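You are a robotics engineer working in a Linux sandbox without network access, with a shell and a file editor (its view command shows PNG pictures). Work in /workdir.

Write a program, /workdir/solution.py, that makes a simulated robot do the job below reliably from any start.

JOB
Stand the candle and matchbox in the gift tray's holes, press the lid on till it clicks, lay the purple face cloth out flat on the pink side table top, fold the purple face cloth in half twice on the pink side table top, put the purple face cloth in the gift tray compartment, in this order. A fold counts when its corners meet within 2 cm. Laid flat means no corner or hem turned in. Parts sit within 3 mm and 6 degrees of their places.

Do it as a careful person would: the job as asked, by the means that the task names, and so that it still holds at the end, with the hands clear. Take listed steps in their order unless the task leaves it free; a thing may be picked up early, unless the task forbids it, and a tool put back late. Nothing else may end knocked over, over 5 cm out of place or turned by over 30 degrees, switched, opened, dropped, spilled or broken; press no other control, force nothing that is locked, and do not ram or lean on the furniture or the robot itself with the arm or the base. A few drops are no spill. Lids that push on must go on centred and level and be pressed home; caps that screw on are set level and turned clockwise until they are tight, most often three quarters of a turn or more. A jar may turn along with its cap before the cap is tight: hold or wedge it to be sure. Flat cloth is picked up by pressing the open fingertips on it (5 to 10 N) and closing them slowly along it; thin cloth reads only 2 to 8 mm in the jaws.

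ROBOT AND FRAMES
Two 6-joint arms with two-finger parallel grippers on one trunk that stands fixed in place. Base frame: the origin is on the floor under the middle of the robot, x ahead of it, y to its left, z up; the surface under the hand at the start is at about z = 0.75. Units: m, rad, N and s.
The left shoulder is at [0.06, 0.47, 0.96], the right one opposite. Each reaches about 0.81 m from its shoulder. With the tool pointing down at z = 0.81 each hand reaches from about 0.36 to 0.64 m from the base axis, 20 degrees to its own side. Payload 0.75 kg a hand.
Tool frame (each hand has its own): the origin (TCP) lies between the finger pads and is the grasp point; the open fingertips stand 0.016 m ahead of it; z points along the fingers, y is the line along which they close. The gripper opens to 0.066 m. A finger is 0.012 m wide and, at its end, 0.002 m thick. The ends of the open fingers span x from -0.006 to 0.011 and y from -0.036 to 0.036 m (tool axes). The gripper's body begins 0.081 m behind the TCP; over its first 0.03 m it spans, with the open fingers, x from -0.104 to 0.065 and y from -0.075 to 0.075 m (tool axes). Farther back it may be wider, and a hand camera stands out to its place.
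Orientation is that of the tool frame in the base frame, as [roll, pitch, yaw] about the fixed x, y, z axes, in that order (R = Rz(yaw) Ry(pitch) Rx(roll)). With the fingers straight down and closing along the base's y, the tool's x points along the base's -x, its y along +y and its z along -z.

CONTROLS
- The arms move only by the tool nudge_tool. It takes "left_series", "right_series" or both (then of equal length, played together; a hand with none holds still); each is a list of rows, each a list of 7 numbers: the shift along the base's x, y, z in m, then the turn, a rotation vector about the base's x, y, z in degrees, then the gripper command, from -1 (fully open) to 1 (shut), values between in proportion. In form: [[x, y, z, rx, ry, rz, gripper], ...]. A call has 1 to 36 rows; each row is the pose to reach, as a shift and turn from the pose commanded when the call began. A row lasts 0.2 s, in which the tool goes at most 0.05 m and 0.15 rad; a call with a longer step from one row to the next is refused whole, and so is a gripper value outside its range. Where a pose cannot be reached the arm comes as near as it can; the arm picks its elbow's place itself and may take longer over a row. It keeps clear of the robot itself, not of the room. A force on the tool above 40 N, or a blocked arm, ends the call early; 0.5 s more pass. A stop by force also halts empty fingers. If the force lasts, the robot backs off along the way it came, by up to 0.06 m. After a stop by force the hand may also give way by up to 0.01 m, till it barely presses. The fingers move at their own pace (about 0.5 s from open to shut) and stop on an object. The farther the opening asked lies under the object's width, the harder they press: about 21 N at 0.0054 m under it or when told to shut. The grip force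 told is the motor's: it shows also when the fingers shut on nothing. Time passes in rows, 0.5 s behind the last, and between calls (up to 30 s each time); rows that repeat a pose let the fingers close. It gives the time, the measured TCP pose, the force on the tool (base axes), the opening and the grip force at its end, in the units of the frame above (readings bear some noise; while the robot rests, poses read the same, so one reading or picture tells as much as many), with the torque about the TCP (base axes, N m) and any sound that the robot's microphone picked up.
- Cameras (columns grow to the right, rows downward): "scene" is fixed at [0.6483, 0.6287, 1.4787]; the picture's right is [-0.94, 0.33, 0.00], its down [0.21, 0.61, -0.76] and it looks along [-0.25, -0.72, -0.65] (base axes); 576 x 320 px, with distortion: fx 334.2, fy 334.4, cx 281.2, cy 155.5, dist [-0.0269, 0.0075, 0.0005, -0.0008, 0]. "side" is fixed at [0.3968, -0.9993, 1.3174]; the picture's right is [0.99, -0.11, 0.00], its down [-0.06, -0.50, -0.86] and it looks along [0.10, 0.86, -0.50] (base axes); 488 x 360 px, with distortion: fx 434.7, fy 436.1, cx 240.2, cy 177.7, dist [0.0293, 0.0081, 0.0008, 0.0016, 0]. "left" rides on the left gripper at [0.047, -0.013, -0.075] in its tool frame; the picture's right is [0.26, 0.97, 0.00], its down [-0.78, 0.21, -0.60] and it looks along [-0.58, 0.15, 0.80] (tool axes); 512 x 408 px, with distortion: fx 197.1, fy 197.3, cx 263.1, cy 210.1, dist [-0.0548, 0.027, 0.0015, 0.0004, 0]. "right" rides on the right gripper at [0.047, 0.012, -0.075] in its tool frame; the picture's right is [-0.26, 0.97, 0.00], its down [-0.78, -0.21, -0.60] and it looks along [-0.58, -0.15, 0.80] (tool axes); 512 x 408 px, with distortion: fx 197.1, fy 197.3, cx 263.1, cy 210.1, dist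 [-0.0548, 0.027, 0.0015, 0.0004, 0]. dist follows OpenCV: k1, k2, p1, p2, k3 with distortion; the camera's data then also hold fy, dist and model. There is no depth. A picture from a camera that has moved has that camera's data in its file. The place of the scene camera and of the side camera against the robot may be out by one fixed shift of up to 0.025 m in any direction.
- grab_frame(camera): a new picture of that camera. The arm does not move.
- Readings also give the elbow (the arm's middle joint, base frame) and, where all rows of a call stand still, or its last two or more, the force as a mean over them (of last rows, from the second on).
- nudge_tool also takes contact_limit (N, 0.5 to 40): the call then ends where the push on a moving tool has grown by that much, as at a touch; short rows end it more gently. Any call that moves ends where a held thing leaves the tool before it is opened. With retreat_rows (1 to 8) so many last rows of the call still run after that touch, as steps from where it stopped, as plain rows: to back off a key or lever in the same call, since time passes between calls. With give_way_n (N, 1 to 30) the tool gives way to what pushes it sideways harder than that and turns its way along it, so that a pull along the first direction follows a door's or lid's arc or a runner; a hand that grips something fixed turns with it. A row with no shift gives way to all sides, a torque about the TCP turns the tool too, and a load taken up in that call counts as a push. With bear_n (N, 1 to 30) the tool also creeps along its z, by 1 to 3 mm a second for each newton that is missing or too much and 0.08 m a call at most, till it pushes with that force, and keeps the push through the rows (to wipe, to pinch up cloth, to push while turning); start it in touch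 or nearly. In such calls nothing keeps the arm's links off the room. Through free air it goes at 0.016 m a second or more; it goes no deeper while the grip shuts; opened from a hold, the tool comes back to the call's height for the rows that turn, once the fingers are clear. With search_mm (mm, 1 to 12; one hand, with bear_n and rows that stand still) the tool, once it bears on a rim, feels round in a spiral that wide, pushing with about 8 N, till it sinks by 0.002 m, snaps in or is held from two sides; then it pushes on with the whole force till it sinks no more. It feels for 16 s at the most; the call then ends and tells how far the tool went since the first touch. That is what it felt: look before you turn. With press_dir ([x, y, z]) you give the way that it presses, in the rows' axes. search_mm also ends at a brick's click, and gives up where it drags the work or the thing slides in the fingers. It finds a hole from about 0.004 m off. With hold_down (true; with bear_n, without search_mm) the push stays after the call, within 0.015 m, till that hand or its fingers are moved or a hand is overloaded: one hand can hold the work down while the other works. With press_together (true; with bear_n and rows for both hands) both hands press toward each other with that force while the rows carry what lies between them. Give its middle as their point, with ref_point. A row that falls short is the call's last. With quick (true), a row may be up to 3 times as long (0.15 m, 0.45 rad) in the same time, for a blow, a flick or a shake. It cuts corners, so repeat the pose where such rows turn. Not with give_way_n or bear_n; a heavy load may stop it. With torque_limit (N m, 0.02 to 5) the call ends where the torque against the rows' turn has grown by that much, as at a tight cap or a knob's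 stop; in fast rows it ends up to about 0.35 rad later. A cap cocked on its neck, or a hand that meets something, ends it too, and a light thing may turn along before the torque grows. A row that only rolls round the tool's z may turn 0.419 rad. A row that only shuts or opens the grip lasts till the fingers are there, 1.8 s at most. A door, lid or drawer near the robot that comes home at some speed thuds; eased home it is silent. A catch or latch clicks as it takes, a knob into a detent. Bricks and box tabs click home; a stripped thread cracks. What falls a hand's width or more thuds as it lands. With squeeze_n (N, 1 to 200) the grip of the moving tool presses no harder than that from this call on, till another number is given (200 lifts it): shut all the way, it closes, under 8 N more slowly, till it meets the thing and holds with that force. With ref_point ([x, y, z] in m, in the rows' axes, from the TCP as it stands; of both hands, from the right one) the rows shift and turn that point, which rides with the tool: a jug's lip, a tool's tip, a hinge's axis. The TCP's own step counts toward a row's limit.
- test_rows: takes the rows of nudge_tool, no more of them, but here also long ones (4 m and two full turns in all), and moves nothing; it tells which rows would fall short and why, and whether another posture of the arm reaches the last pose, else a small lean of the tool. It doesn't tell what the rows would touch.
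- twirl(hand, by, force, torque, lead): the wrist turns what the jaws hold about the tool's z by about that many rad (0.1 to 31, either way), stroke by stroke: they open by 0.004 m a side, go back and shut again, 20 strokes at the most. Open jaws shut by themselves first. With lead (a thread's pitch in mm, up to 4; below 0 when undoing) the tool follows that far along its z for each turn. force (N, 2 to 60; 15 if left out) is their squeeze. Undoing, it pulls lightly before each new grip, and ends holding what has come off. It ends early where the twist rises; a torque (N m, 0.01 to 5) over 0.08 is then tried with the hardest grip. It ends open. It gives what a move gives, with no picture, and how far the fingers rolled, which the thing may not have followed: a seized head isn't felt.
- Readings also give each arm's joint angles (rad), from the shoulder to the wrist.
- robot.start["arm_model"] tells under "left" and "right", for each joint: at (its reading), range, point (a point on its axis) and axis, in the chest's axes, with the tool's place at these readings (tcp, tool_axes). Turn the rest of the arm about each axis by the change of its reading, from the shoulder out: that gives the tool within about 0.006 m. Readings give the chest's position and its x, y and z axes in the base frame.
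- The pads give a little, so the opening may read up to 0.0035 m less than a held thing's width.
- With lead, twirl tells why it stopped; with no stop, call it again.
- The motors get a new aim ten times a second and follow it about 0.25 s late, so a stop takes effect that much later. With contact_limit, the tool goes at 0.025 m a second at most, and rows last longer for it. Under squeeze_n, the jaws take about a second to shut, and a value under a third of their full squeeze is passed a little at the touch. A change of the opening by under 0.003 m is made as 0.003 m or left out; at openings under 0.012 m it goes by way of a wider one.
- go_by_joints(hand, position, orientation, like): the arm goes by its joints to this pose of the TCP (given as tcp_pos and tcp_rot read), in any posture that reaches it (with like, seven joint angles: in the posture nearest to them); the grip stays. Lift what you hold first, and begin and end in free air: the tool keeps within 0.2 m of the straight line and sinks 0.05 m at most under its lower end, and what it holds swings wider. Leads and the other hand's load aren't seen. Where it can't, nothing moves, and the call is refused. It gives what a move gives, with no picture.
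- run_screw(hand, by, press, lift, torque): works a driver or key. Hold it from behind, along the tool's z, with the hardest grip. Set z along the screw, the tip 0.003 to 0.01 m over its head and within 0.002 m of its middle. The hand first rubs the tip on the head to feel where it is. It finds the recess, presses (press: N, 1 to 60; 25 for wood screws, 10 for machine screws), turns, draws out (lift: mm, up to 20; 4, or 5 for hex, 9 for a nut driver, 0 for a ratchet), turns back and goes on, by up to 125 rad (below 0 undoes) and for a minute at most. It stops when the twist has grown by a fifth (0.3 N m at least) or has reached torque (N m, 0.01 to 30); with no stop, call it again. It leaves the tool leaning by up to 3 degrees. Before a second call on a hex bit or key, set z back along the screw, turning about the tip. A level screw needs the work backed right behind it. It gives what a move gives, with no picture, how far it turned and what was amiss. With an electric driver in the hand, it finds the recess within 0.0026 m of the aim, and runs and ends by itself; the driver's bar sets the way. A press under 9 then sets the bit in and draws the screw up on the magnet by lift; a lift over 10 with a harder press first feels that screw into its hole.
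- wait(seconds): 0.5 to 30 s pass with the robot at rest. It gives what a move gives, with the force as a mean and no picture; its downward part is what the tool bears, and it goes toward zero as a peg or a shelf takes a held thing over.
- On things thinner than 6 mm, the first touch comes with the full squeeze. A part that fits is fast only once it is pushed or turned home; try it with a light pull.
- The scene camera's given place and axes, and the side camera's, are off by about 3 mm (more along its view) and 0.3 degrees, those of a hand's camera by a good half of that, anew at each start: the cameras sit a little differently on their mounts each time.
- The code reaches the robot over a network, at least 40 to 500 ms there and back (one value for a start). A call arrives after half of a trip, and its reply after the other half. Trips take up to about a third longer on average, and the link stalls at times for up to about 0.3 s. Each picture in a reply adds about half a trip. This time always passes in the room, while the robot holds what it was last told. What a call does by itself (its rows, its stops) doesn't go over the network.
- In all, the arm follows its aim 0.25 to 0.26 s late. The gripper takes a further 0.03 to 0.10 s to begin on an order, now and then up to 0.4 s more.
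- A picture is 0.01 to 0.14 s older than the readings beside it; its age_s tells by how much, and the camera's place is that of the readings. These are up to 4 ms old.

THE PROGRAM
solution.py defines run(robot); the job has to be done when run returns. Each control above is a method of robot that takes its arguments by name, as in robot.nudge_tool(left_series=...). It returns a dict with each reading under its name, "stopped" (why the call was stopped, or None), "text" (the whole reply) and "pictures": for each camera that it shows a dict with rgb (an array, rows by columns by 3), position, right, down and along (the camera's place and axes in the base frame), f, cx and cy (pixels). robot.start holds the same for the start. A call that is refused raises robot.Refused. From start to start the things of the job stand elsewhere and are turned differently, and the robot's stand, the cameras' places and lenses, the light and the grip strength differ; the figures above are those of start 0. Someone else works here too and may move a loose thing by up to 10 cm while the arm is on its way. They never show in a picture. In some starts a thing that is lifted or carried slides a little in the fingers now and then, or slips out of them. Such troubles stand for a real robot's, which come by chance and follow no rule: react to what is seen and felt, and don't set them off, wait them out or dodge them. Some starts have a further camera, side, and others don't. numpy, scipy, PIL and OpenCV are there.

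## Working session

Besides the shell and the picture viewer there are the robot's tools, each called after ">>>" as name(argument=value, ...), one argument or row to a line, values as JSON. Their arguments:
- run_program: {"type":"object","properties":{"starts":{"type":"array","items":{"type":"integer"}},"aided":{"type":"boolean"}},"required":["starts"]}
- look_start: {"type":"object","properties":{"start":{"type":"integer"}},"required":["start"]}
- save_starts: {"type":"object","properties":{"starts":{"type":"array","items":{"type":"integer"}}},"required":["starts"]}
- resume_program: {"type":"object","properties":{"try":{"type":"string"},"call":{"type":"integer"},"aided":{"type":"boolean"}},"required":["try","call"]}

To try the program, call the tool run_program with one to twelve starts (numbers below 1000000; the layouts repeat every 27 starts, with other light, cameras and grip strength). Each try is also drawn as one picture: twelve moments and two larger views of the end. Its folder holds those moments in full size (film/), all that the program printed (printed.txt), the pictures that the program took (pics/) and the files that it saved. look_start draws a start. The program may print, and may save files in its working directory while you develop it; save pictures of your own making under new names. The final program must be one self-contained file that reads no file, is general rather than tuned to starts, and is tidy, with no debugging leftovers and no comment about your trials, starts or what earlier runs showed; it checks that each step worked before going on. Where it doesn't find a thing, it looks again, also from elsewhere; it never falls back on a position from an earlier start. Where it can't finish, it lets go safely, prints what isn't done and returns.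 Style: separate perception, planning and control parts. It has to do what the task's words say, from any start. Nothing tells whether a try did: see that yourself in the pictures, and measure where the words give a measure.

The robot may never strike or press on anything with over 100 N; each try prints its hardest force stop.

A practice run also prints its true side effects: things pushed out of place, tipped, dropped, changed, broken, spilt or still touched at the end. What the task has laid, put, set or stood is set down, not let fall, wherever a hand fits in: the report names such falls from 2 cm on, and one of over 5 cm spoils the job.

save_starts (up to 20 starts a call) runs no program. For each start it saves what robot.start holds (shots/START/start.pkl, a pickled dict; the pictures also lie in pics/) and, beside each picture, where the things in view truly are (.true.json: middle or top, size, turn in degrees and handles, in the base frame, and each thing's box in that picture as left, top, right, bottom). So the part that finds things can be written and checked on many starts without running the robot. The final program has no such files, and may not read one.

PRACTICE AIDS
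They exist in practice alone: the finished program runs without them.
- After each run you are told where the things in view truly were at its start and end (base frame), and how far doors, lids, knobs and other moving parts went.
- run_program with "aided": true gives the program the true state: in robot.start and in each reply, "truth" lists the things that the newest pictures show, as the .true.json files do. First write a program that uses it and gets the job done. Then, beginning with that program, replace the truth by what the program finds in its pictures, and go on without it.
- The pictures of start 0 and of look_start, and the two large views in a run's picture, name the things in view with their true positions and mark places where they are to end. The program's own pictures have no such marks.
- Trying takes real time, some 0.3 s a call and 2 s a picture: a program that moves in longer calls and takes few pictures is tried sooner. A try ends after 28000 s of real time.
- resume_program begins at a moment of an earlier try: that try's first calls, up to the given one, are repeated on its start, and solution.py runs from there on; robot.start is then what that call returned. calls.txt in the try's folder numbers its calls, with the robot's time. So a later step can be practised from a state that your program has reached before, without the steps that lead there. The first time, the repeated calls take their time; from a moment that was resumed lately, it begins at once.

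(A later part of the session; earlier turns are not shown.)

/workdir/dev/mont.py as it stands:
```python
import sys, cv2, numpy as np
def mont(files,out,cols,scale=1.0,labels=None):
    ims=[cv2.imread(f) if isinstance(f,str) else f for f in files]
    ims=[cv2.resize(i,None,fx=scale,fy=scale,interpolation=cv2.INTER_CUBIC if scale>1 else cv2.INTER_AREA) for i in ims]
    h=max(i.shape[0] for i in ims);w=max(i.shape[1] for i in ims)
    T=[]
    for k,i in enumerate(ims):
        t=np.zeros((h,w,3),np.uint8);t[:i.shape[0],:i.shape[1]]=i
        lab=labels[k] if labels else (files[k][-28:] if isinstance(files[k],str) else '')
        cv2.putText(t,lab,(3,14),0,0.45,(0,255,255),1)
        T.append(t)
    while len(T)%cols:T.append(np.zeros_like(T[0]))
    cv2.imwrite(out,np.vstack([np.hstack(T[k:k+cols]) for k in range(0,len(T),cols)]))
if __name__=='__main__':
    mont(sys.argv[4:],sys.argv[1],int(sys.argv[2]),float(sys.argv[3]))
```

View /workdir/runs/039_start149/film.png

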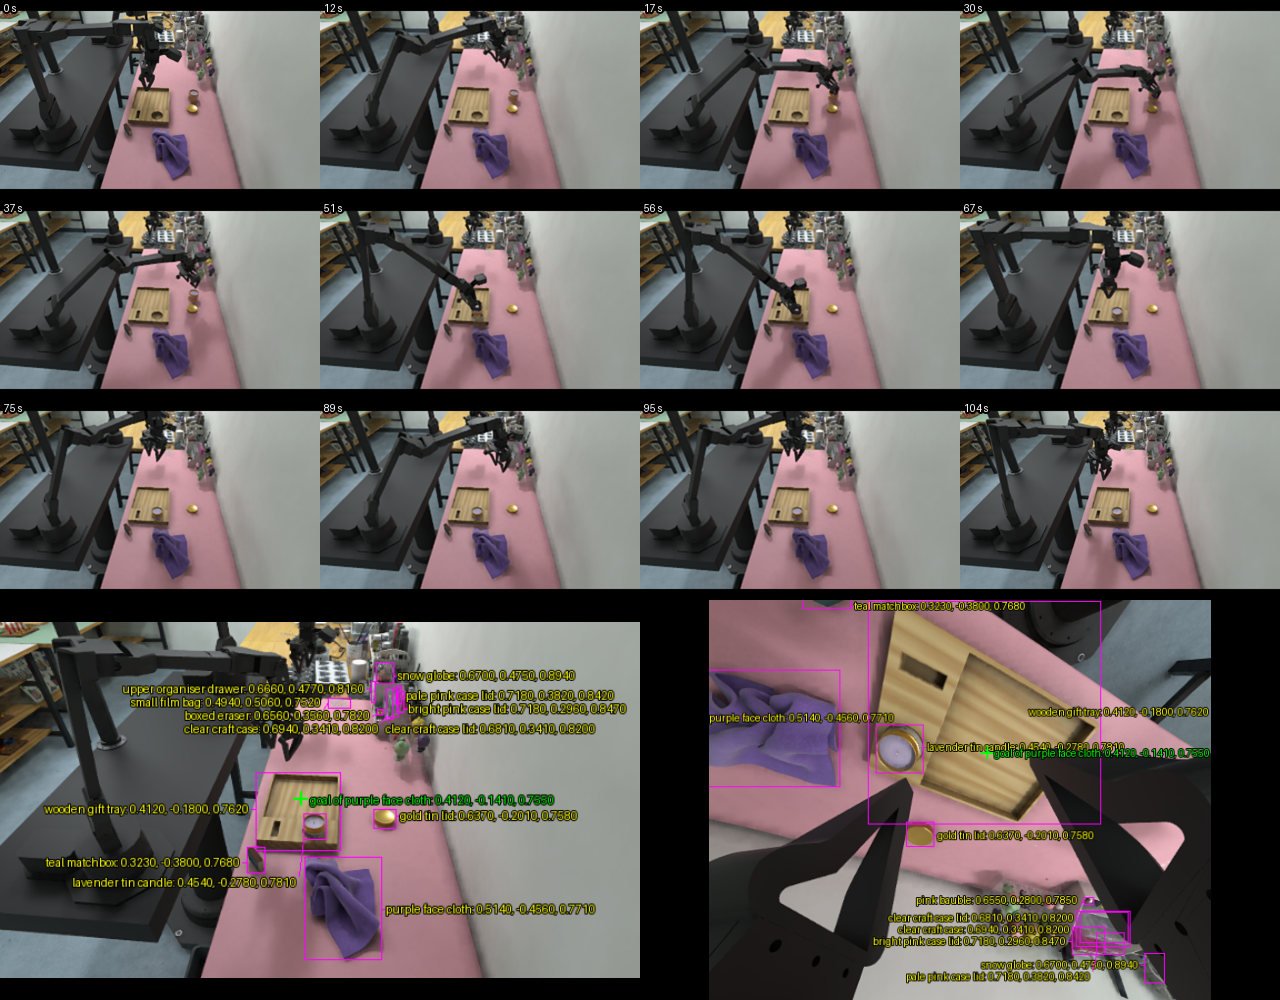

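```bash
cd /workdir; wc -l src/*.py dev/src/*.py 2>/dev/null; ls runs | tail -15
```

```text
   241 dev/src/10_base.py
   474 dev/src/20_view.py
   254 dev/src/22_parts.py
   165 dev/src/24_cloth.py
   208 dev/src/30_control.py
    29 dev/src/40_start.py
   324 dev/src/42_part_plan.py
   538 dev/src/44_cloth_plan.py
    28 dev/src/50_run.py
  2261 total
038_start140
038_start141
038_start142
039_start143
039_start144
039_start145
039_start146
039_start147
039_start148
039_start149
039_start150
039_start151
039_start152
039_start153
039_start154
```

```bash
cd /workdir; ls -d src dev/src 2>/dev/null; cat dev/build.py; cat dev/ed.py; cat dev/lib.py
```

```text
dev/src
"""build.py [experiment files...] [--final]: writes solution.py"""
import sys,glob
args=[a for a in sys.argv[1:] if not a.startswith('--')]
parts=[open(f).read().rstrip('\n')+'\n' for f in sorted(glob.glob('/workdir/dev/src/*.py'))]
text='\n\n'.join(parts)
if '--final' not in sys.argv:
    text+=''.join('\n\n'+open(a).read() for a in args)+open('/workdir/dev/harness.py').read()
compile(text,'solution.py','exec')
open('/workdir/solution.py','w').write(text); print(len(text.split('\n')),'lines')
def sub(f,a,b):
    f='/workdir/dev/'+f; s=open(f).read(); assert s.count(a)==1,(f,a,s.count(a)); open(f,'w').write(s.replace(a,b))
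import sys,glob,json,pickle,time
for _f in sorted(glob.glob('/workdir/dev/src/*.py')): exec(compile(open(_f).read(),_f,'exec'))
np.set_printoptions(precision=2,suppress=True,linewidth=200)
sys.path.insert(0,'/workdir/dev')
from mont import mont
def load(run):
    log=pickle.load(open(glob.glob(f'/workdir/runs/{run}*/log.pkl')[0] if '/' not in run else run,'rb'))
    for n,k,r in log:
        for p in r['pictures'].values(): p['rgb']=cv2.imdecode(p['rgb'],1)
    return log
class Replay:
    """Feeds a run's logged replies to a program."""
    class Refused(Exception): pass
    class End(Exception): pass
    def __init__(s,log,hook=None):
        s.log=log; s.n=0; s.start=log[0][2]; s.truth={}; s._t(s.start)
    def _t(s,r):
        for t in r.get('truth',[]) or []: s.truth[t['name']]=t
    def __getattr__(s,name):
        def call(**kw):
            s.n+=1
            if s.n>=len(s.log) or s.log[s.n][0]!=name: raise Replay.End(f'{s.n} {name}')
            s._t(s.log[s.n][2]); return s.log[s.n][2]
        return call
def bgr(v,scale=1):
    return cv2.resize(np.ascontiguousarray(v.rgb[...,::-1]),None,fx=scale,fy=scale,interpolation=cv2.INTER_CUBIC)
def draw(im,uv,col,scale=1,closed=True,dots=False):
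    P=np.round(((np.asarray(uv)+0.5)*scale-0.5)*16).astype(np.int32)
    if dots:
        for p in P: cv2.circle(im,tuple(map(int,p)),16,col,-1,cv2.LINE_AA,4)
    else: cv2.polylines(im,[P],closed,col,1,cv2.LINE_AA,4)
def crop(im,c,r):
    c=np.round(c).astype(int); p=cv2.copyMakeBorder(im,r,r,r,r,cv2.BORDER_CONSTANT)
    c=np.clip(c,0,[im.shape[1]-1,im.shape[0]-1])
    return p[c[1]:c[1]+2*r,c[0]:c[0]+2*r].copy()
def plan_image(views,near,reach=0.25,cell=0.001,height=0.004):
    """Rectified picture, x up and y to the left; returns it and a function from plan to pixels."""
    span=np.arange(reach,-reach,-cell); X,Y=np.meshgrid(near[0]+span,near[1]+span,indexing='ij')
    grid=at_height(np.stack([X,Y],-1),height); im=np.zeros(X.shape+(3,),np.uint8)
    for v in views:
        uv=v.project(grid).astype(np.float32); seen=sample(v.hidden,uv,outside=1)==0
        im[seen]=cv2.remap(np.ascontiguousarray(v.rgb[...,::-1]),uv[...,0],uv[...,1],cv2.INTER_CUBIC)[seen]
    return im,lambda p:((np.array(near[:2])+reach-np.asarray(p)[...,:2])/cell)[...,::-1]
def show_outline(views,o,near,true=None,reach=0.22,cell=0.00125):
    im,f=plan_image(views,near,reach,cell)
    if o.area:
        for c in o.corners:
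            col=(0,255,0) if c.doubt<3.5 else (0,255,255) if c.doubt<5.5 else (0,0,255)
            draw(im,f(np.array([c.point+unit(c.runs[0])*0.02,c.point,c.point+unit(c.runs[1])*0.02])),col,closed=False)
            cv2.putText(im,'%.1f'%c.doubt,tuple(np.int32(f(c.point-c.inward*0.018))+[-10,4]),0,0.4,col,1)
    if true is not None:
        for k,p in enumerate(true): cv2.circle(im,tuple(np.int32(np.round(f(p)))),3,(255,255,255),1); cv2.putText(im,str(k),tuple(np.int32(f(p))+[4,-4]),0,0.35,(255,255,255),1)
    return im
def load_data(pattern):
    out=[]
    for f in sorted(glob.glob(f'/workdir/runs/{pattern}/data.pkl')):
        for i,(tag,vs,near,c) in enumerate(pickle.load(open(f,'rb'))):
            out.append((f.split('/')[-2].replace('_start','s')+f' {i} {tag}',vs,near,c))
    return out
def unpack(vs):
    out=[]
    for d in vs:
        P=d['pose']; v=View(dict(rgb=cv2.imdecode(d['rgb'],1),right=P[:3,0],down=P[:3,1],along=P[:3,2],position=P[:3,3],f=d['focal'][0],fy=d['focal'][1],cx=d['centre'][0],cy=d['centre'][1],dist=d['dist']))
        v.hidden=np.unpackbits(d['hidden'])[:v.hidden.size].reshape(v.hidden.shape)>0; out.append(v)
    return out
```

```bash
cd /workdir; cat dev/src/44_cloth_plan.py
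```

```text
@dataclass
class Pinch:
    """A way to pick up cloth: the inner finger presses on spot, and the outer one comes along inward."""

    side: str
    corner: Corner
    spot: np.ndarray
    inward: np.ndarray
    gap: float
    pose: np.ndarray


class ClothWork:
    """Brings the cloth over to the free part of the table, flattens it, folds it and packs it."""

    GAP, DEPTH, MARGIN = 0.048, 0.036, 0.011
    MOST_LEAN = 0.64
    HANG, BESIDE = 0.32, 0.07
    TRAILS = {"right": ((0.06, 0.17), (0.06, 0.23), (0.27, 0.08)), "left": ((0.26, 0.33), (0.23, 0.29), (0.05, 0.08))}

    # How much farther than onto its mirror image a fold is taken, along and to the left of its way:
    # cloth slips back as it is let go, and the outer layers run short round the second crease.
    FIRST_ALLOWANCE = np.array([[0.0115, 0.0155], [0.0105, -0.0107]])
    SECOND_ALLOWANCE = np.array([0.009, 0.001])
    # How far the top layer's loose corner is drawn aside when the stack is packed, in the table's frame.
    PACKING_SLIP = np.array([0.005, -0.002, 0.0])

    def __init__(self, hands):
        self.hands, self.world = hands, hands.world
        self.chance = np.random.default_rng(0)
        self.near = self.outline = self.stack = None

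    @property
    def origin(self):
        wall = carry(invert(self.world.table) @ self.world.tray, np.c_[rectangle(TRAY_HALF), np.zeros(4)])
        return np.array([-TABLE_HALF[0], wall[:, 1].max()])

    def place(self, depth, across):
        """A point of the plan by its distances from the table's near edge and from the tray."""
        return carry(self.world.table, np.r_[self.origin + [depth, across], 0])[:2]

    def measure(self, points):
        """The reverse of place."""
        return carry(invert(self.world.table), at_height(points))[..., :2] - self.origin

    def in_order(self, corners):
        """Counter-clockwise corners, beginning with the near right one."""
        return np.roll(corners, -np.argmin(self.measure(corners).sum(axis=1)), axis=0)

    # ---- Looking

    def find(self):
        """Look for the cloth from one place after another."""
        spots = [("right", spot) for spot in lookouts(self.world)] + [("left", at_height(self.place(0.15, 0.2)))]
        for side, spot in [("scene", None)] + spots:
            if side in SIDES:
                view = self.view_from_above(side, spot)
            else:
                view = View(self.hands.picture(side))
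                view.table = self.world.table_mask(view)
            points = cloth_points(view, self.world)
            if len(points):
                self.near = points[:, :2].mean(axis=0)
                yield
        raise Unfinished("the cloth was not found")

    def view_from_above(self, side, spot):
        hands, other = self.hands, SIDES[side == "left"]
        hands.gap[side] = FULL_OPENING
        hands.travel({side: hands.viewpoint(side, at_height(spot), 0.42), other: hands.rest(other)})
        return hands.look(side)

    def survey(self, layers=1):
        """The cloth's outline, from as many views as it takes."""
        hands, heights = self.hands, layer_heights(layers) + (layers > 1) * self.world.floor(self.near)
        side = "left" if self.measure(self.near)[1] > -0.05 else "right"
        views = [self.view_from_above(side, self.near)]
        outline = Outline(views, self.near, heights)
        while outline.area and not outline.whole and len(views) < 3:
            views.append(hands.look_at(side, at_height(outline.points[outline.cut].mean(axis=0)), 0.36))
            outline = Outline(views, outline.middle, heights)
        if outline.area:
            self.near = outline.middle
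        return outline

    def corner_near(self, side, point, within):
        """The corner that a hand's camera shows near a point, or None."""
        return Outline([self.hands.look(side)], point, reach=0.07).corner_near(point, within)

    def far_corner(self, side, expected, way):
        """Where a far corner lies during a fold. It curls up then, which makes it seem farther off and inward."""
        outline = Outline([self.hands.look(side)], expected - 0.03 * way, reach=0.1)
        corner, inward = outline.corner_near(expected, 0.04), left_of(way if side == "right" else -way)
        if not corner:
            return expected
        return corner.point - outline.curl(corner.point, way, inward) * (0.8 * way + 0.5 * inward)

    def views_from_side(self, point, angles):
        """The left hand's views of a point from low over the table, along several bearings."""
        hands, world, views = self.hands, self.world, []
        rotations = [leaning(upright(angle), 1.2, angle) for angle in angles]
        eyes = [at_height(point - 0.165 * heading(angle), 0.037) for angle in angles]
        poses = [frame(rotation, eye - rotation @ world.mount["left"][:3, 3]) for rotation, eye in zip(rotations, eyes)]
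        before = world.tool("left"), world.angles["left"]
        if hands.swing("left", shifted(poses[0], UP * 0.12), np.array([0.5, 0.5, 2.2, 0, -0.9, 0])):
            for pose in poses:
                hands.follow({"left": [pose]}, 0.025)
                views.append(world.hand_view("left", hands.picture("left")))
            hands.shift(["left"], UP * 0.12)
        hands.swing("left", *before)
        return views

    # ---- Picking up and letting go

    def plan_pinch(self, side, corner, wanted=None, gap=GAP):
        """The pinch at a corner that the hand can make with its jaws closing nearest to a direction."""
        first, second = unit(corner.runs)
        wanted = corner.inward if wanted is None else wanted
        options = [(share, unit(first + share * (second - first))) for share in np.linspace(0, 1, 9)]
        for share, inward in sorted(options, key=lambda option: -option[1] @ wanted):
            aside = unit(corner.inward - (corner.inward @ inward) * inward) * abs(2 * share - 1)
            spot = corner.point + self.DEPTH * inward + self.MARGIN * aside
            pinch = self.pinch_at(side, corner, spot, inward, gap)
            if pinch:
                return pinch
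        return None

    def pinch_at(self, side, corner, spot, inward, gap, step=0.0):
        """A pinch that the hand can make, or None. The inner finger stands higher than the outer by step."""
        middle = spot - inward * gap / 2
        azimuth = self.world.linkage[side].azimuth(middle)
        yaw = azimuth + wrap(bearing(inward) + np.pi / 2 - azimuth, np.pi)
        floors = {self.world.floor(spot - way * inward) for way in np.arange(-0.006, gap + 0.006, 0.003)}
        if self.measure(spot)[0] < 0.008 or len(floors) > 1:
            return None
        for lean in sorted(np.arange(-0.4, self.MOST_LEAN + 0.01, 0.04), key=abs):
            rotation = leaning(leaning(upright(yaw), lean, yaw), np.arcsin(step / gap), bearing(inward))
            pose = tip_pose(at_height(middle, self.world.floor(spot) + 0.003 + step / 2), rotation)
            shut = shifted(pose, np.r_[spot - middle, 0.02])
            if (self.hands.reaches(side, pose) and self.hands.reaches(side, shut)
                    and self.world.is_free(np.r_[hand_points(pose, gap), hand_points(shut, 0)])):
                return Pinch(side, corner, spot, inward, gap, pose)
        return None

    def hover(self, pinches, height=0.1):
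        hands = self.hands
        hands.gap.update({pinch.side: pinch.gap for pinch in pinches})
        goals = {side: self.hands.rest(side) for side in SIDES}
        for pinch in pinches:
            goals[pinch.side] = hands.within_reach(pinch.side, shifted(pinch.pose, UP * height))
        return hands.travel(goals)

    def look_closely(self, pinch):
        """The pinch, planned anew from the hand's own picture of its corner."""
        corner = self.corner_near(pinch.side, pinch.corner.point, 0.025)
        if corner is None or pinch.corner.doubt is None:
            return pinch
        return self.plan_pinch(pinch.side, corner, pinch.inward, pinch.gap) or pinch

    def close_on(self, pinches, lies_flat=False, scoop=0.0):
        """Make the pinches, and note where the inner fingers came down."""
        self.hands.touch({pinch.side: pinch.pose for pinch in pinches}, 7)
        for pinch in pinches:
            pinch.spot = self.world.tip(pinch.side)[:2] + pinch.inward * pinch.gap / 2
            if lies_flat:
                self.world.felt_height(pinch.side, 0.003)
        self.hands.slide_jaws({pinch.side: np.r_[pinch.inward, 0] for pinch in pinches}, 0, 7, scoop)

    def lift(self, pinches):
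        """Raise the pinches a little. Tells whether all hold; if not, all let go."""
        sides = [pinch.side for pinch in pinches]
        self.hands.shift(sides, UP * 0.035)
        if all(map(self.hands.holds, sides)):
            return True
        self.let_go(sides)
        return False

    def pick_up_corners(self, pinches):
        self.hover(pinches)
        self.close_on([self.look_closely(pinch) for pinch in pinches])
        return self.lift(pinches)

    def let_go(self, sides, sweep=np.zeros(2), gap=0.045):
        """Open the jaws, brush along the table by sweep and lift the hands."""
        hands = self.hands
        hands.grip(sides, gap)
        poses = {side: shifted(self.world.tool(side), np.r_[sweep, 0]) for side in sides}
        hands.follow({side: [pose, shifted(backed(pose, 0.05), UP * 0.02)] for side, pose in poses.items()}, 0.02)

    def holding(self, side, point, height, yaw, lean=0.0):
        """The most upright free pose with the fingertips over a point, leaning away from the shoulder."""
        tip = at_height(point, height)
        azimuth = self.world.linkage[side].azimuth(tip)
        poses = [hand_pose(tip, yaw, angle, azimuth)
                 for angle in sorted(np.arange(-0.4, 0.95, 0.03), key=lambda angle: abs(angle - lean))]
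        poses = [pose for pose in poses if self.hands.reaches(side, pose)] or [self.hands.within_reach(side, poses[-1])]
        return next((pose for pose in poses if self.world.is_free(hand_points(pose, 0.02))), poses[0])

    def holding_both(self, middle, hem, height, yaws):
        """Poses for both hands at the ends of a hem, leaning apart if they need the room."""
        for lean in np.arange(0.1, 0.8, 0.1):
            poses = {side: self.holding(side, middle + sign * hem / 2, height, yaws[side], lean)
                     for side, sign in zip(SIDES, (1, -1))}
            if distance_between(poses) > 0.055:
                break
        return poses

    def carry_both(self, steps, pace=0.03):
        """Take both hands through a list of pose pairs. Tells whether both still hold the cloth."""
        self.hands.follow({side: [step[side] for step in steps] for side in SIDES}, pace)
        return all(map(self.hands.holds, SIDES))

    def hem(self):
        return (self.world.tip("left") - self.world.tip("right"))[:2]

    # ---- Flattening

    def lay_by_corner(self, side):
        """Lift the cloth by the one point that a hand holds, and trail it out over the free part of the table."""
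        start = self.world.tip(side)[:2]
        over, first, end = (self.place(*spot) for spot in self.TRAILS[side])
        rest = self.place(0.26, -0.2) if self.measure(start)[1] < -0.2 else (start + over) / 2
        way = [(start, 0.3), (rest, 0.42), (over, 0.39), (first, 0.28), ((first + end) / 2, 0.12), (end, 0.018)]
        azimuth = self.world.linkage[side].azimuth
        self.hands.follow({side: [self.holding(side, point, height, azimuth(point)) for point, height in way]}, 0.03)
        if self.hands.holds(side):
            self.near = (over + end) / 2
        else:
            self.near = self.world.tip(side)[:2]
        self.let_go([side])

    def stretch(self):
        """Move the hands apart until the cloth between them stops them. Returns the span."""
        spans = [np.linalg.norm(self.hem())]
        while spans[-1] < 0.26 and all(map(self.hands.holds, SIDES)):
            self.hands.shift(["left"], np.r_[0.012 * unit(self.hem()), 0], 0.004)
            spans.append(np.linalg.norm(self.hem()))
            if len(spans) > 2 and spans[-1] - spans[-2] < 0.007:
                break
        return spans[-1] - 0.004

    def spread(self):
        """Hang the cloth from both hands, pull its top edge straight and draw it over the table's edge."""
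        world = self.world
        hem, start = self.hem(), (world.tip("left") + world.tip("right"))[:2] / 2
        across = self.place(0, 1) - self.place(0, 0)
        swing, span = wrap(bearing(across) - bearing(hem)), np.linalg.norm(hem)
        hang = self.place(0.14, self.BESIDE + min(span, 0.2) / 2)
        first = {side: yaw_of(world.tool(side)) for side in SIDES}
        yaws = {side: np.clip(wrap(first[side] + swing), *limits)
                for side, limits in zip(SIDES, ((-1.6, 0.8), (-0.8, 1.6)))}
        slack = max(0.01, span - 0.2)
        steps = [self.holding_both(start + share * (hang - start),
                                   heading(bearing(hem) + share * swing) * (span - share * slack), height,
                                   {side: first[side] + share * (yaws[side] - first[side]) for side in SIDES})
                 for share, height in ((0.05, 0.08), (0.3, 0.2), (0.6, 0.28), (1, self.HANG))]
        if self.carry_both(steps):
            span = self.stretch()
            far = np.clip(PLATFORM[0] + 0.33 - self.place(0, 0)[0], 0.268, 0.305)
            way = [(-0.015, 0.31), (-0.015, 0.13), (0.1, 0.04), (far - 0.03, 0.025), (far, 0.016)]
            steps = [self.holding_both(self.place(depth, self.BESIDE + span / 2), span * across, height, yaws)
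                     for depth, height in way]
        if all(map(self.hands.holds, SIDES)) and self.carry_both(steps):
            self.near = self.place(0.16, self.BESIDE + span / 2)
            return self.let_go(SIDES, self.place(0.01, 0) - self.place(0, 0))
        self.recover()

    def recover(self):
        """Lay the cloth down after a hand has lost it."""
        holders = [side for side in SIDES if self.hands.holds(side)][:1]
        empty = [side for side in SIDES if side not in holders]
        self.hands.grip(empty, 0.045)
        self.hands.travel({side: self.hands.rest(side) for side in empty}, 0.2)
        for side in holders:
            self.lay_by_corner(side)

    def rate_pair(self, a, b):
        """How likely it is that holding two points of the outline leads to a flat cloth."""
        length, way = np.linalg.norm(b.point - a.point), unit(b.point - a.point)
        trust = [0.0 if corner.doubt is None else 0.15 + 0.85 / (1 + (corner.doubt / 4.5) ** 4) for corner in (a, b)]
        runs = [min(1, max(corner.runs @ toward * (unit(corner.runs) @ toward > 0.97)) / length)
                for corner, toward in ((a, way), (b, -way))]
        is_hem = np.exp(-((length - CLOTH_SIDE) / 0.018) ** 2) * min(trust) * (0.5 + sum(runs))
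        return 2 * is_hem + np.dot(trust, 1 + 0.7 * np.square(runs)) + 10 * min(length, 0.24) - 2.5 * (length > 0.29)

    def choose_pair(self, outline, luck):
        """Pinches for both hands at the most promising two points, or None."""
        points = outline.corners + list(outline.edge_points())
        pairs = [(self.rate_pair(a, b) + 0.3 * unit(b.point - a.point)[1] + luck * self.chance.normal(), i, j)
                 for i, a in enumerate(points) for j, b in enumerate(points)
                 if np.linalg.norm(b.point - a.point) > 0.14 and b.point[1] > a.point[1] - 0.03]
        plan = cache(lambda side, index: self.plan_pinch(side, points[index]))
        for _, i, j in sorted(pairs, reverse=True):
            pinches = [plan("right", i), plan("left", j)]
            if all(pinches) and np.linalg.norm(pinches[0].spot - pinches[1].spot) > 0.12:
                poses = {pinch.side: shifted(pinch.pose, np.r_[pinch.inward * pinch.gap / 2, 0]) for pinch in pinches}
                if distance_between(poses, self.GAP) > 0.045:
                    return pinches
        return None

    def pinch_anywhere(self, outline):
        """A pinch at some point of the outline, or failing that inside it."""
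        points = list(outline.edge_points())
        for index in self.chance.permutation(len(points)):
            point = points[index]
            for depth, side in product((self.DEPTH, 0.07), SIDES):
                pinch = self.pinch_at(side, point, point.point + depth * point.inward, point.inward, self.GAP)
                if pinch:
                    return pinch
        raise Unfinished("the cloth is out of reach")

    def flat_corners(self, outline):
        """The cloth's corners if it lies flat, from the near right one counter-clockwise, or None."""
        if not outline.whole:
            return None
        corners = outline.box()
        sides = np.linalg.norm(corners - np.roll(corners, 1, axis=0), axis=1)
        if sides.min() < CLOTH_SIDE - 0.011 or outline.misfit(corners) > 0.009:
            return None
        return self.in_order(corners)

    def flatten(self):
        """Work the cloth until it lies flat where it can be folded. Returns its corners."""
        stale, search = 0, self.find()
        for _ in range(30):
            outline = self.near is not None and self.survey()
            if not outline or outline.area < 0.004:
                next(search)
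                continue
            corners = self.flat_corners(outline)
            if corners is not None and self.has_room(corners):
                return corners
            stale += 1
            pair = self.choose_pair(outline, 0.1 * stale) if stale < 5 else None
            if pair:
                if self.pick_up_corners(pair):
                    self.spread()
                continue
            stale = 0
            singles = [self.plan_pinch(side, corner) for corner in outline.corners for side in SIDES]
            singles = sorted(filter(None, singles), key=lambda pinch: pinch.corner.doubt + self.chance.normal())
            single = singles[0] if singles else self.pinch_anywhere(outline)
            if self.pick_up_corners([single]):
                self.lay_by_corner(single.side)
        raise Unfinished("the cloth does not lie flat")

    # ---- Folding

    def has_room(self, corners):
        """Whether the hands can make both folds where the cloth lies."""
        depth, across = self.measure(corners).T
        return depth.max() < 0.333 and across[:2] @ [0.25, 0.75] > 0.036 and self.fold_pinches(corners) is not None

    def fold_pinches(self, corners):
        """Pinches for the two near corners, closing along the sides, or None."""
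        pinches = []
        for side, (near, far, other) in (("right", corners[[0, 1, 3]]), ("left", corners[[3, 2, 0]])):
            pinches.append(self.plan_pinch(side, Corner(near, np.array([other - near, far - near]), 0.0), far - near))
        return pinches if all(pinches) else None

    def laying(self, side, tip, rotation, way, gap):
        """A pose with the fingertips at tip, from which one finger is free to open along a way to a gap."""
        spare = np.r_[gap / 2 * way, 0.01]
        for lean in np.arange(0, 0.6, 0.04):
            pose = self.hands.posture(side, tip, leaning(rotation, lean, bearing(self.world.table[:, 0])), spare)
            if self.world.is_free(hand_points(shifted(pose, spare - 0.02 * UP), gap)):
                break
        return pose

    def arc(self, pinches, ends, way, gap, steps):
        """Carry pinched cloth through shares of the way to its ends, at given heights. The jaws end up mirrored."""
        paths = {}
        for pinch, end in zip(pinches, ends):
            spin = 2 * wrap(bearing(way) - bearing(pinch.inward))
            paths[pinch.side] = [self.laying(pinch.side, at_height(pinch.spot + share * (end - pinch.spot), height),
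                                             turn(UP * share * spin) @ pinch.pose[:3, :3], way, gap)
                                 for share, height in steps]
        self.hands.follow(paths, 0.02)
        return {side: path[-1] for side, path in paths.items()}

    def release(self, sides, way, gap):
        """Pin the cloth with one finger of each hand while the other opens along a way, and lift the hands."""
        hands = self.hands
        hands.press(sides, 4, 1.2)
        jaws = {side: self.world.tool(side)[:3, 1] for side in sides}
        hands.slide_jaws({side: -np.sign(axis[:2] @ way) * axis for side, axis in jaws.items()}, gap, 4)
        hands.shift(sides, UP * 0.07)

    def fold_over(self, pinches, ends, way, height, gap, aim_anew):
        """Fold pinched cloth over, and aim anew when it is nearly there."""
        sides = [pinch.side for pinch in pinches]
        self.arc(pinches, ends, way, gap, [(0.12, 0.06), (0.45, 0.105), (0.72, 0.075), (0.86, height + 0.028)])
        if not all(map(self.hands.holds, sides)):
            return self.recover()
        self.hands.settle(self.arc(pinches, aim_anew(), way, gap, [(0.96, height + 0.012), (1, height)]), 0.002, 2)
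        self.release(sides, way, gap)

    def first_fold(self, corners):
        """Lay the near hem on the far one."""
        pinches = self.fold_pinches(corners)
        self.hover(pinches)
        pinches = [self.look_closely(pinch) for pinch in pinches]
        self.close_on(pinches, lies_flat=True)
        if not self.lift(pinches):
            return
        way = unit(corners[1] + corners[2] - corners[0] - corners[3])
        axes = np.array([way, left_of(way)])
        # The pinches' depth is mirrored. Across the way, the hem between them pulls the corners into line.
        offsets = np.array([pinch.spot - pinch.corner.point for pinch in pinches]) @ axes.T
        offsets = (offsets * [-1, 0.3] + self.FIRST_ALLOWANCE) @ axes

        def aim_anew():
            return offsets + [self.far_corner(pinch.side, far, way) for pinch, far in zip(pinches, corners[1:3])]

        self.near = corners.mean(axis=0) + way * CLOTH_SIDE / 4
        self.fold_over(pinches, corners[1:3] + offsets, way, 0.018, 0.052, aim_anew)

    def second_fold(self, corners):
        """Lay the strip's right end on its left one, so that the crease faces the tray."""
        way = unit(corners[3] - corners[0])
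        start = corners[0] - left_of(way) * CLOTH_SIDE / 4
        pinches = (self.pinch_at("left", None, start + 0.042 * way, way, gap, 0.005) for gap in (0.056, 0.048))
        pinch = next(filter(None, pinches), None)
        if not pinch:
            return
        self.hover([pinch])

        def end_shift(ends):
            view = self.hands.look("left")
            return way * Outline([view], ends.mean(axis=0), layer_heights(2), 0.1).edge_shift(ends, way)

        start = start + end_shift(corners[:2])
        self.close_on([pinch])
        if not self.lift([pinch]):
            return
        offset, skew = pinch.spot - start, (corners[1] - corners[0]) @ way
        end = (corners[3] - left_of(way) * CLOTH_SIDE / 4 + offset + (skew / 2 - 2 * offset @ way) * way
               + self.SECOND_ALLOWANCE @ [way, left_of(way)])
        # With the leading finger a little lower, it smooths the end down as the jaws open.
        pinch.pose = frame(leaning(pinch.pose[:3, :3], -0.125, bearing(way)), pinch.pose[:3, 3])
        self.near = corners.mean(axis=0) + way * CLOTH_SIDE / 4
        self.fold_over([pinch], [end], way, 0.026, 0.058, lambda: [end + end_shift(corners[2:])])

    def folded_corners(self, layers):
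        """The corners of the cloth's outline if that fits a neat stack of so many layers, else None."""
        outline = self.outline = self.survey(layers)
        if not outline.whole:
            return None
        corners = self.in_order(outline.box())
        sides = np.linalg.norm(corners - np.roll(corners, -1, axis=0), axis=1)
        expected = np.tile([0.137, 0.273 if layers == 2 else 0.137], 2)
        return corners if np.abs(sides - expected).max() < 0.02 and outline.misfit(corners) < 0.025 else None

    def slide(self, side, corners, goal):
        """Draw the folded cloth to a place and square to the tray, under open fingers. Returns its corners or None."""
        hands, middle = self.hands, corners.mean(axis=0)
        lie = bearing(corners[1] + corners[2] - corners[0] - corners[3])
        spin = wrap(bearing(self.world.tray[:, 0]) - lie, np.pi / 2)
        pose = self.laying(side, at_height(middle, self.world.floor(middle) + 0.016),
                           upright(self.world.linkage[side].azimuth(middle)), unit(goal - middle), 0.058)
        self.hover([Pinch(side, None, middle, None, FULL_OPENING, pose)], 0.04)
        hands.touch({side: pose}, 3)
        hands.drag(side, np.r_[goal - middle, 0, UP * spin], 3)
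        hands.shift([side], UP * 0.07)
        self.near = goal
        return self.folded_corners(4)

    def looks_neat(self, within):
        """Whether the stack shows one clean loose corner from above, and no layers jut out over the others."""
        crease, loose, beside = self.stack[1:]
        return (self.outline.misfit(self.stack) < 0.8 * within and np.linalg.norm(loose - crease) < 0.14 + 0.45 * within
                and self.outline.bluntness(loose, loose - crease, loose - beside) < within)

    def corners_meet(self, within):
        """Whether the stack's four loose corners are seen to lie together, and so that they will when packed."""
        self.stack = self.slide("left", self.stack, self.place(0.222, 0.118))
        if self.stack is None or not self.looks_neat(within):
            return False
        views = self.views_from_side(self.stack[2], np.radians([-22, -45, -68]) + bearing(self.world.table[:, 0]))
        if not views:
            print("The folded corners could be checked from above only.")
            return True
        ends = layer_ends(views, self.stack[2], self.stack.mean(axis=0))
        if not len(ends) or np.ptp(ends[:, 2]) < 3 * CLOTH_THICKNESS:
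            return False
        packed = ends + np.outer(ends[:, 2] > ends[:, 2].max() - 0.004, self.world.table[:3, :3] @ self.PACKING_SLIP)
        return max(pdist(ends[:, :2]).max() - 0.002, pdist(packed[:, :2]).max()) < within

    def fold(self):
        """Lay the cloth out and fold it twice, beginning again if a fold turns out badly."""
        for within in [0.0143] * 4 + [0.0148, 0.015, 0.0155, 0.016, 0.017, 0.018, 0.02, 0.022]:
            self.first_fold(self.flatten())
            strip = self.folded_corners(2)
            if strip is not None:
                self.second_fold(strip)
                self.stack = self.folded_corners(4)
                if self.stack is not None and self.corners_meet(within):
                    return
        raise Unfinished("the folds did not come out neatly")

    # ---- Packing

    def pack(self, corners):
        """Scoop up all layers at their crease, and draw them over the tray's wall into the compartment."""
        hands, middle = self.hands, corners.mean(axis=0)
        way = unit(corners[2] + corners[3] - corners[0] - corners[1])
        pinch = self.pinch_at("right", None, corners[:2].mean(axis=0) + self.DEPTH * way, way, FULL_OPENING, 0.013)
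        if not pinch:
            return
        self.hover([pinch])
        hands.look("right")
        self.close_on([pinch], scoop=0.15)
        if self.world.opening["right"] < 0.0068:
            return self.release(["right"], -way, 0.058)
        if self.lift([pinch]):
            self.near = self.world.in_tray(COMPARTMENT)[:2]
            goal = self.near + pinch.spot - middle
            steps = [(pinch.spot - 0.02 * way, 0.06), (goal + 0.05 * way, 0.06), (goal, 0.035)]
            path = [hands.posture("right", at_height(*step), pinch.pose[:3, :3]) for step in steps]
            hands.follow({"right": path}, 0.015)
            self.release(["right"], -way, 0.058)

    def stow(self):
        """Bring the folded cloth into the compartment."""
        for _ in range(8):
            goal = self.world.in_tray(COMPARTMENT)[:2]
            if self.world.floor(self.stack.mean(axis=0)) == TRAY_FLOOR:
                self.stack = self.slide("right", self.stack, goal)
            else:
                self.stack = self.slide("left", self.stack, self.place(self.measure(goal)[0], 0.118))
                if self.stack is not None:
                    self.pack(self.stack)
                    self.stack = self.folded_corners(4)
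            if self.stack is None:
                self.fold()
            elif all(self.world.floor(corner) == TRAY_FLOOR for corner in self.stack):
                return
        raise Unfinished("the cloth is not in the compartment")
```

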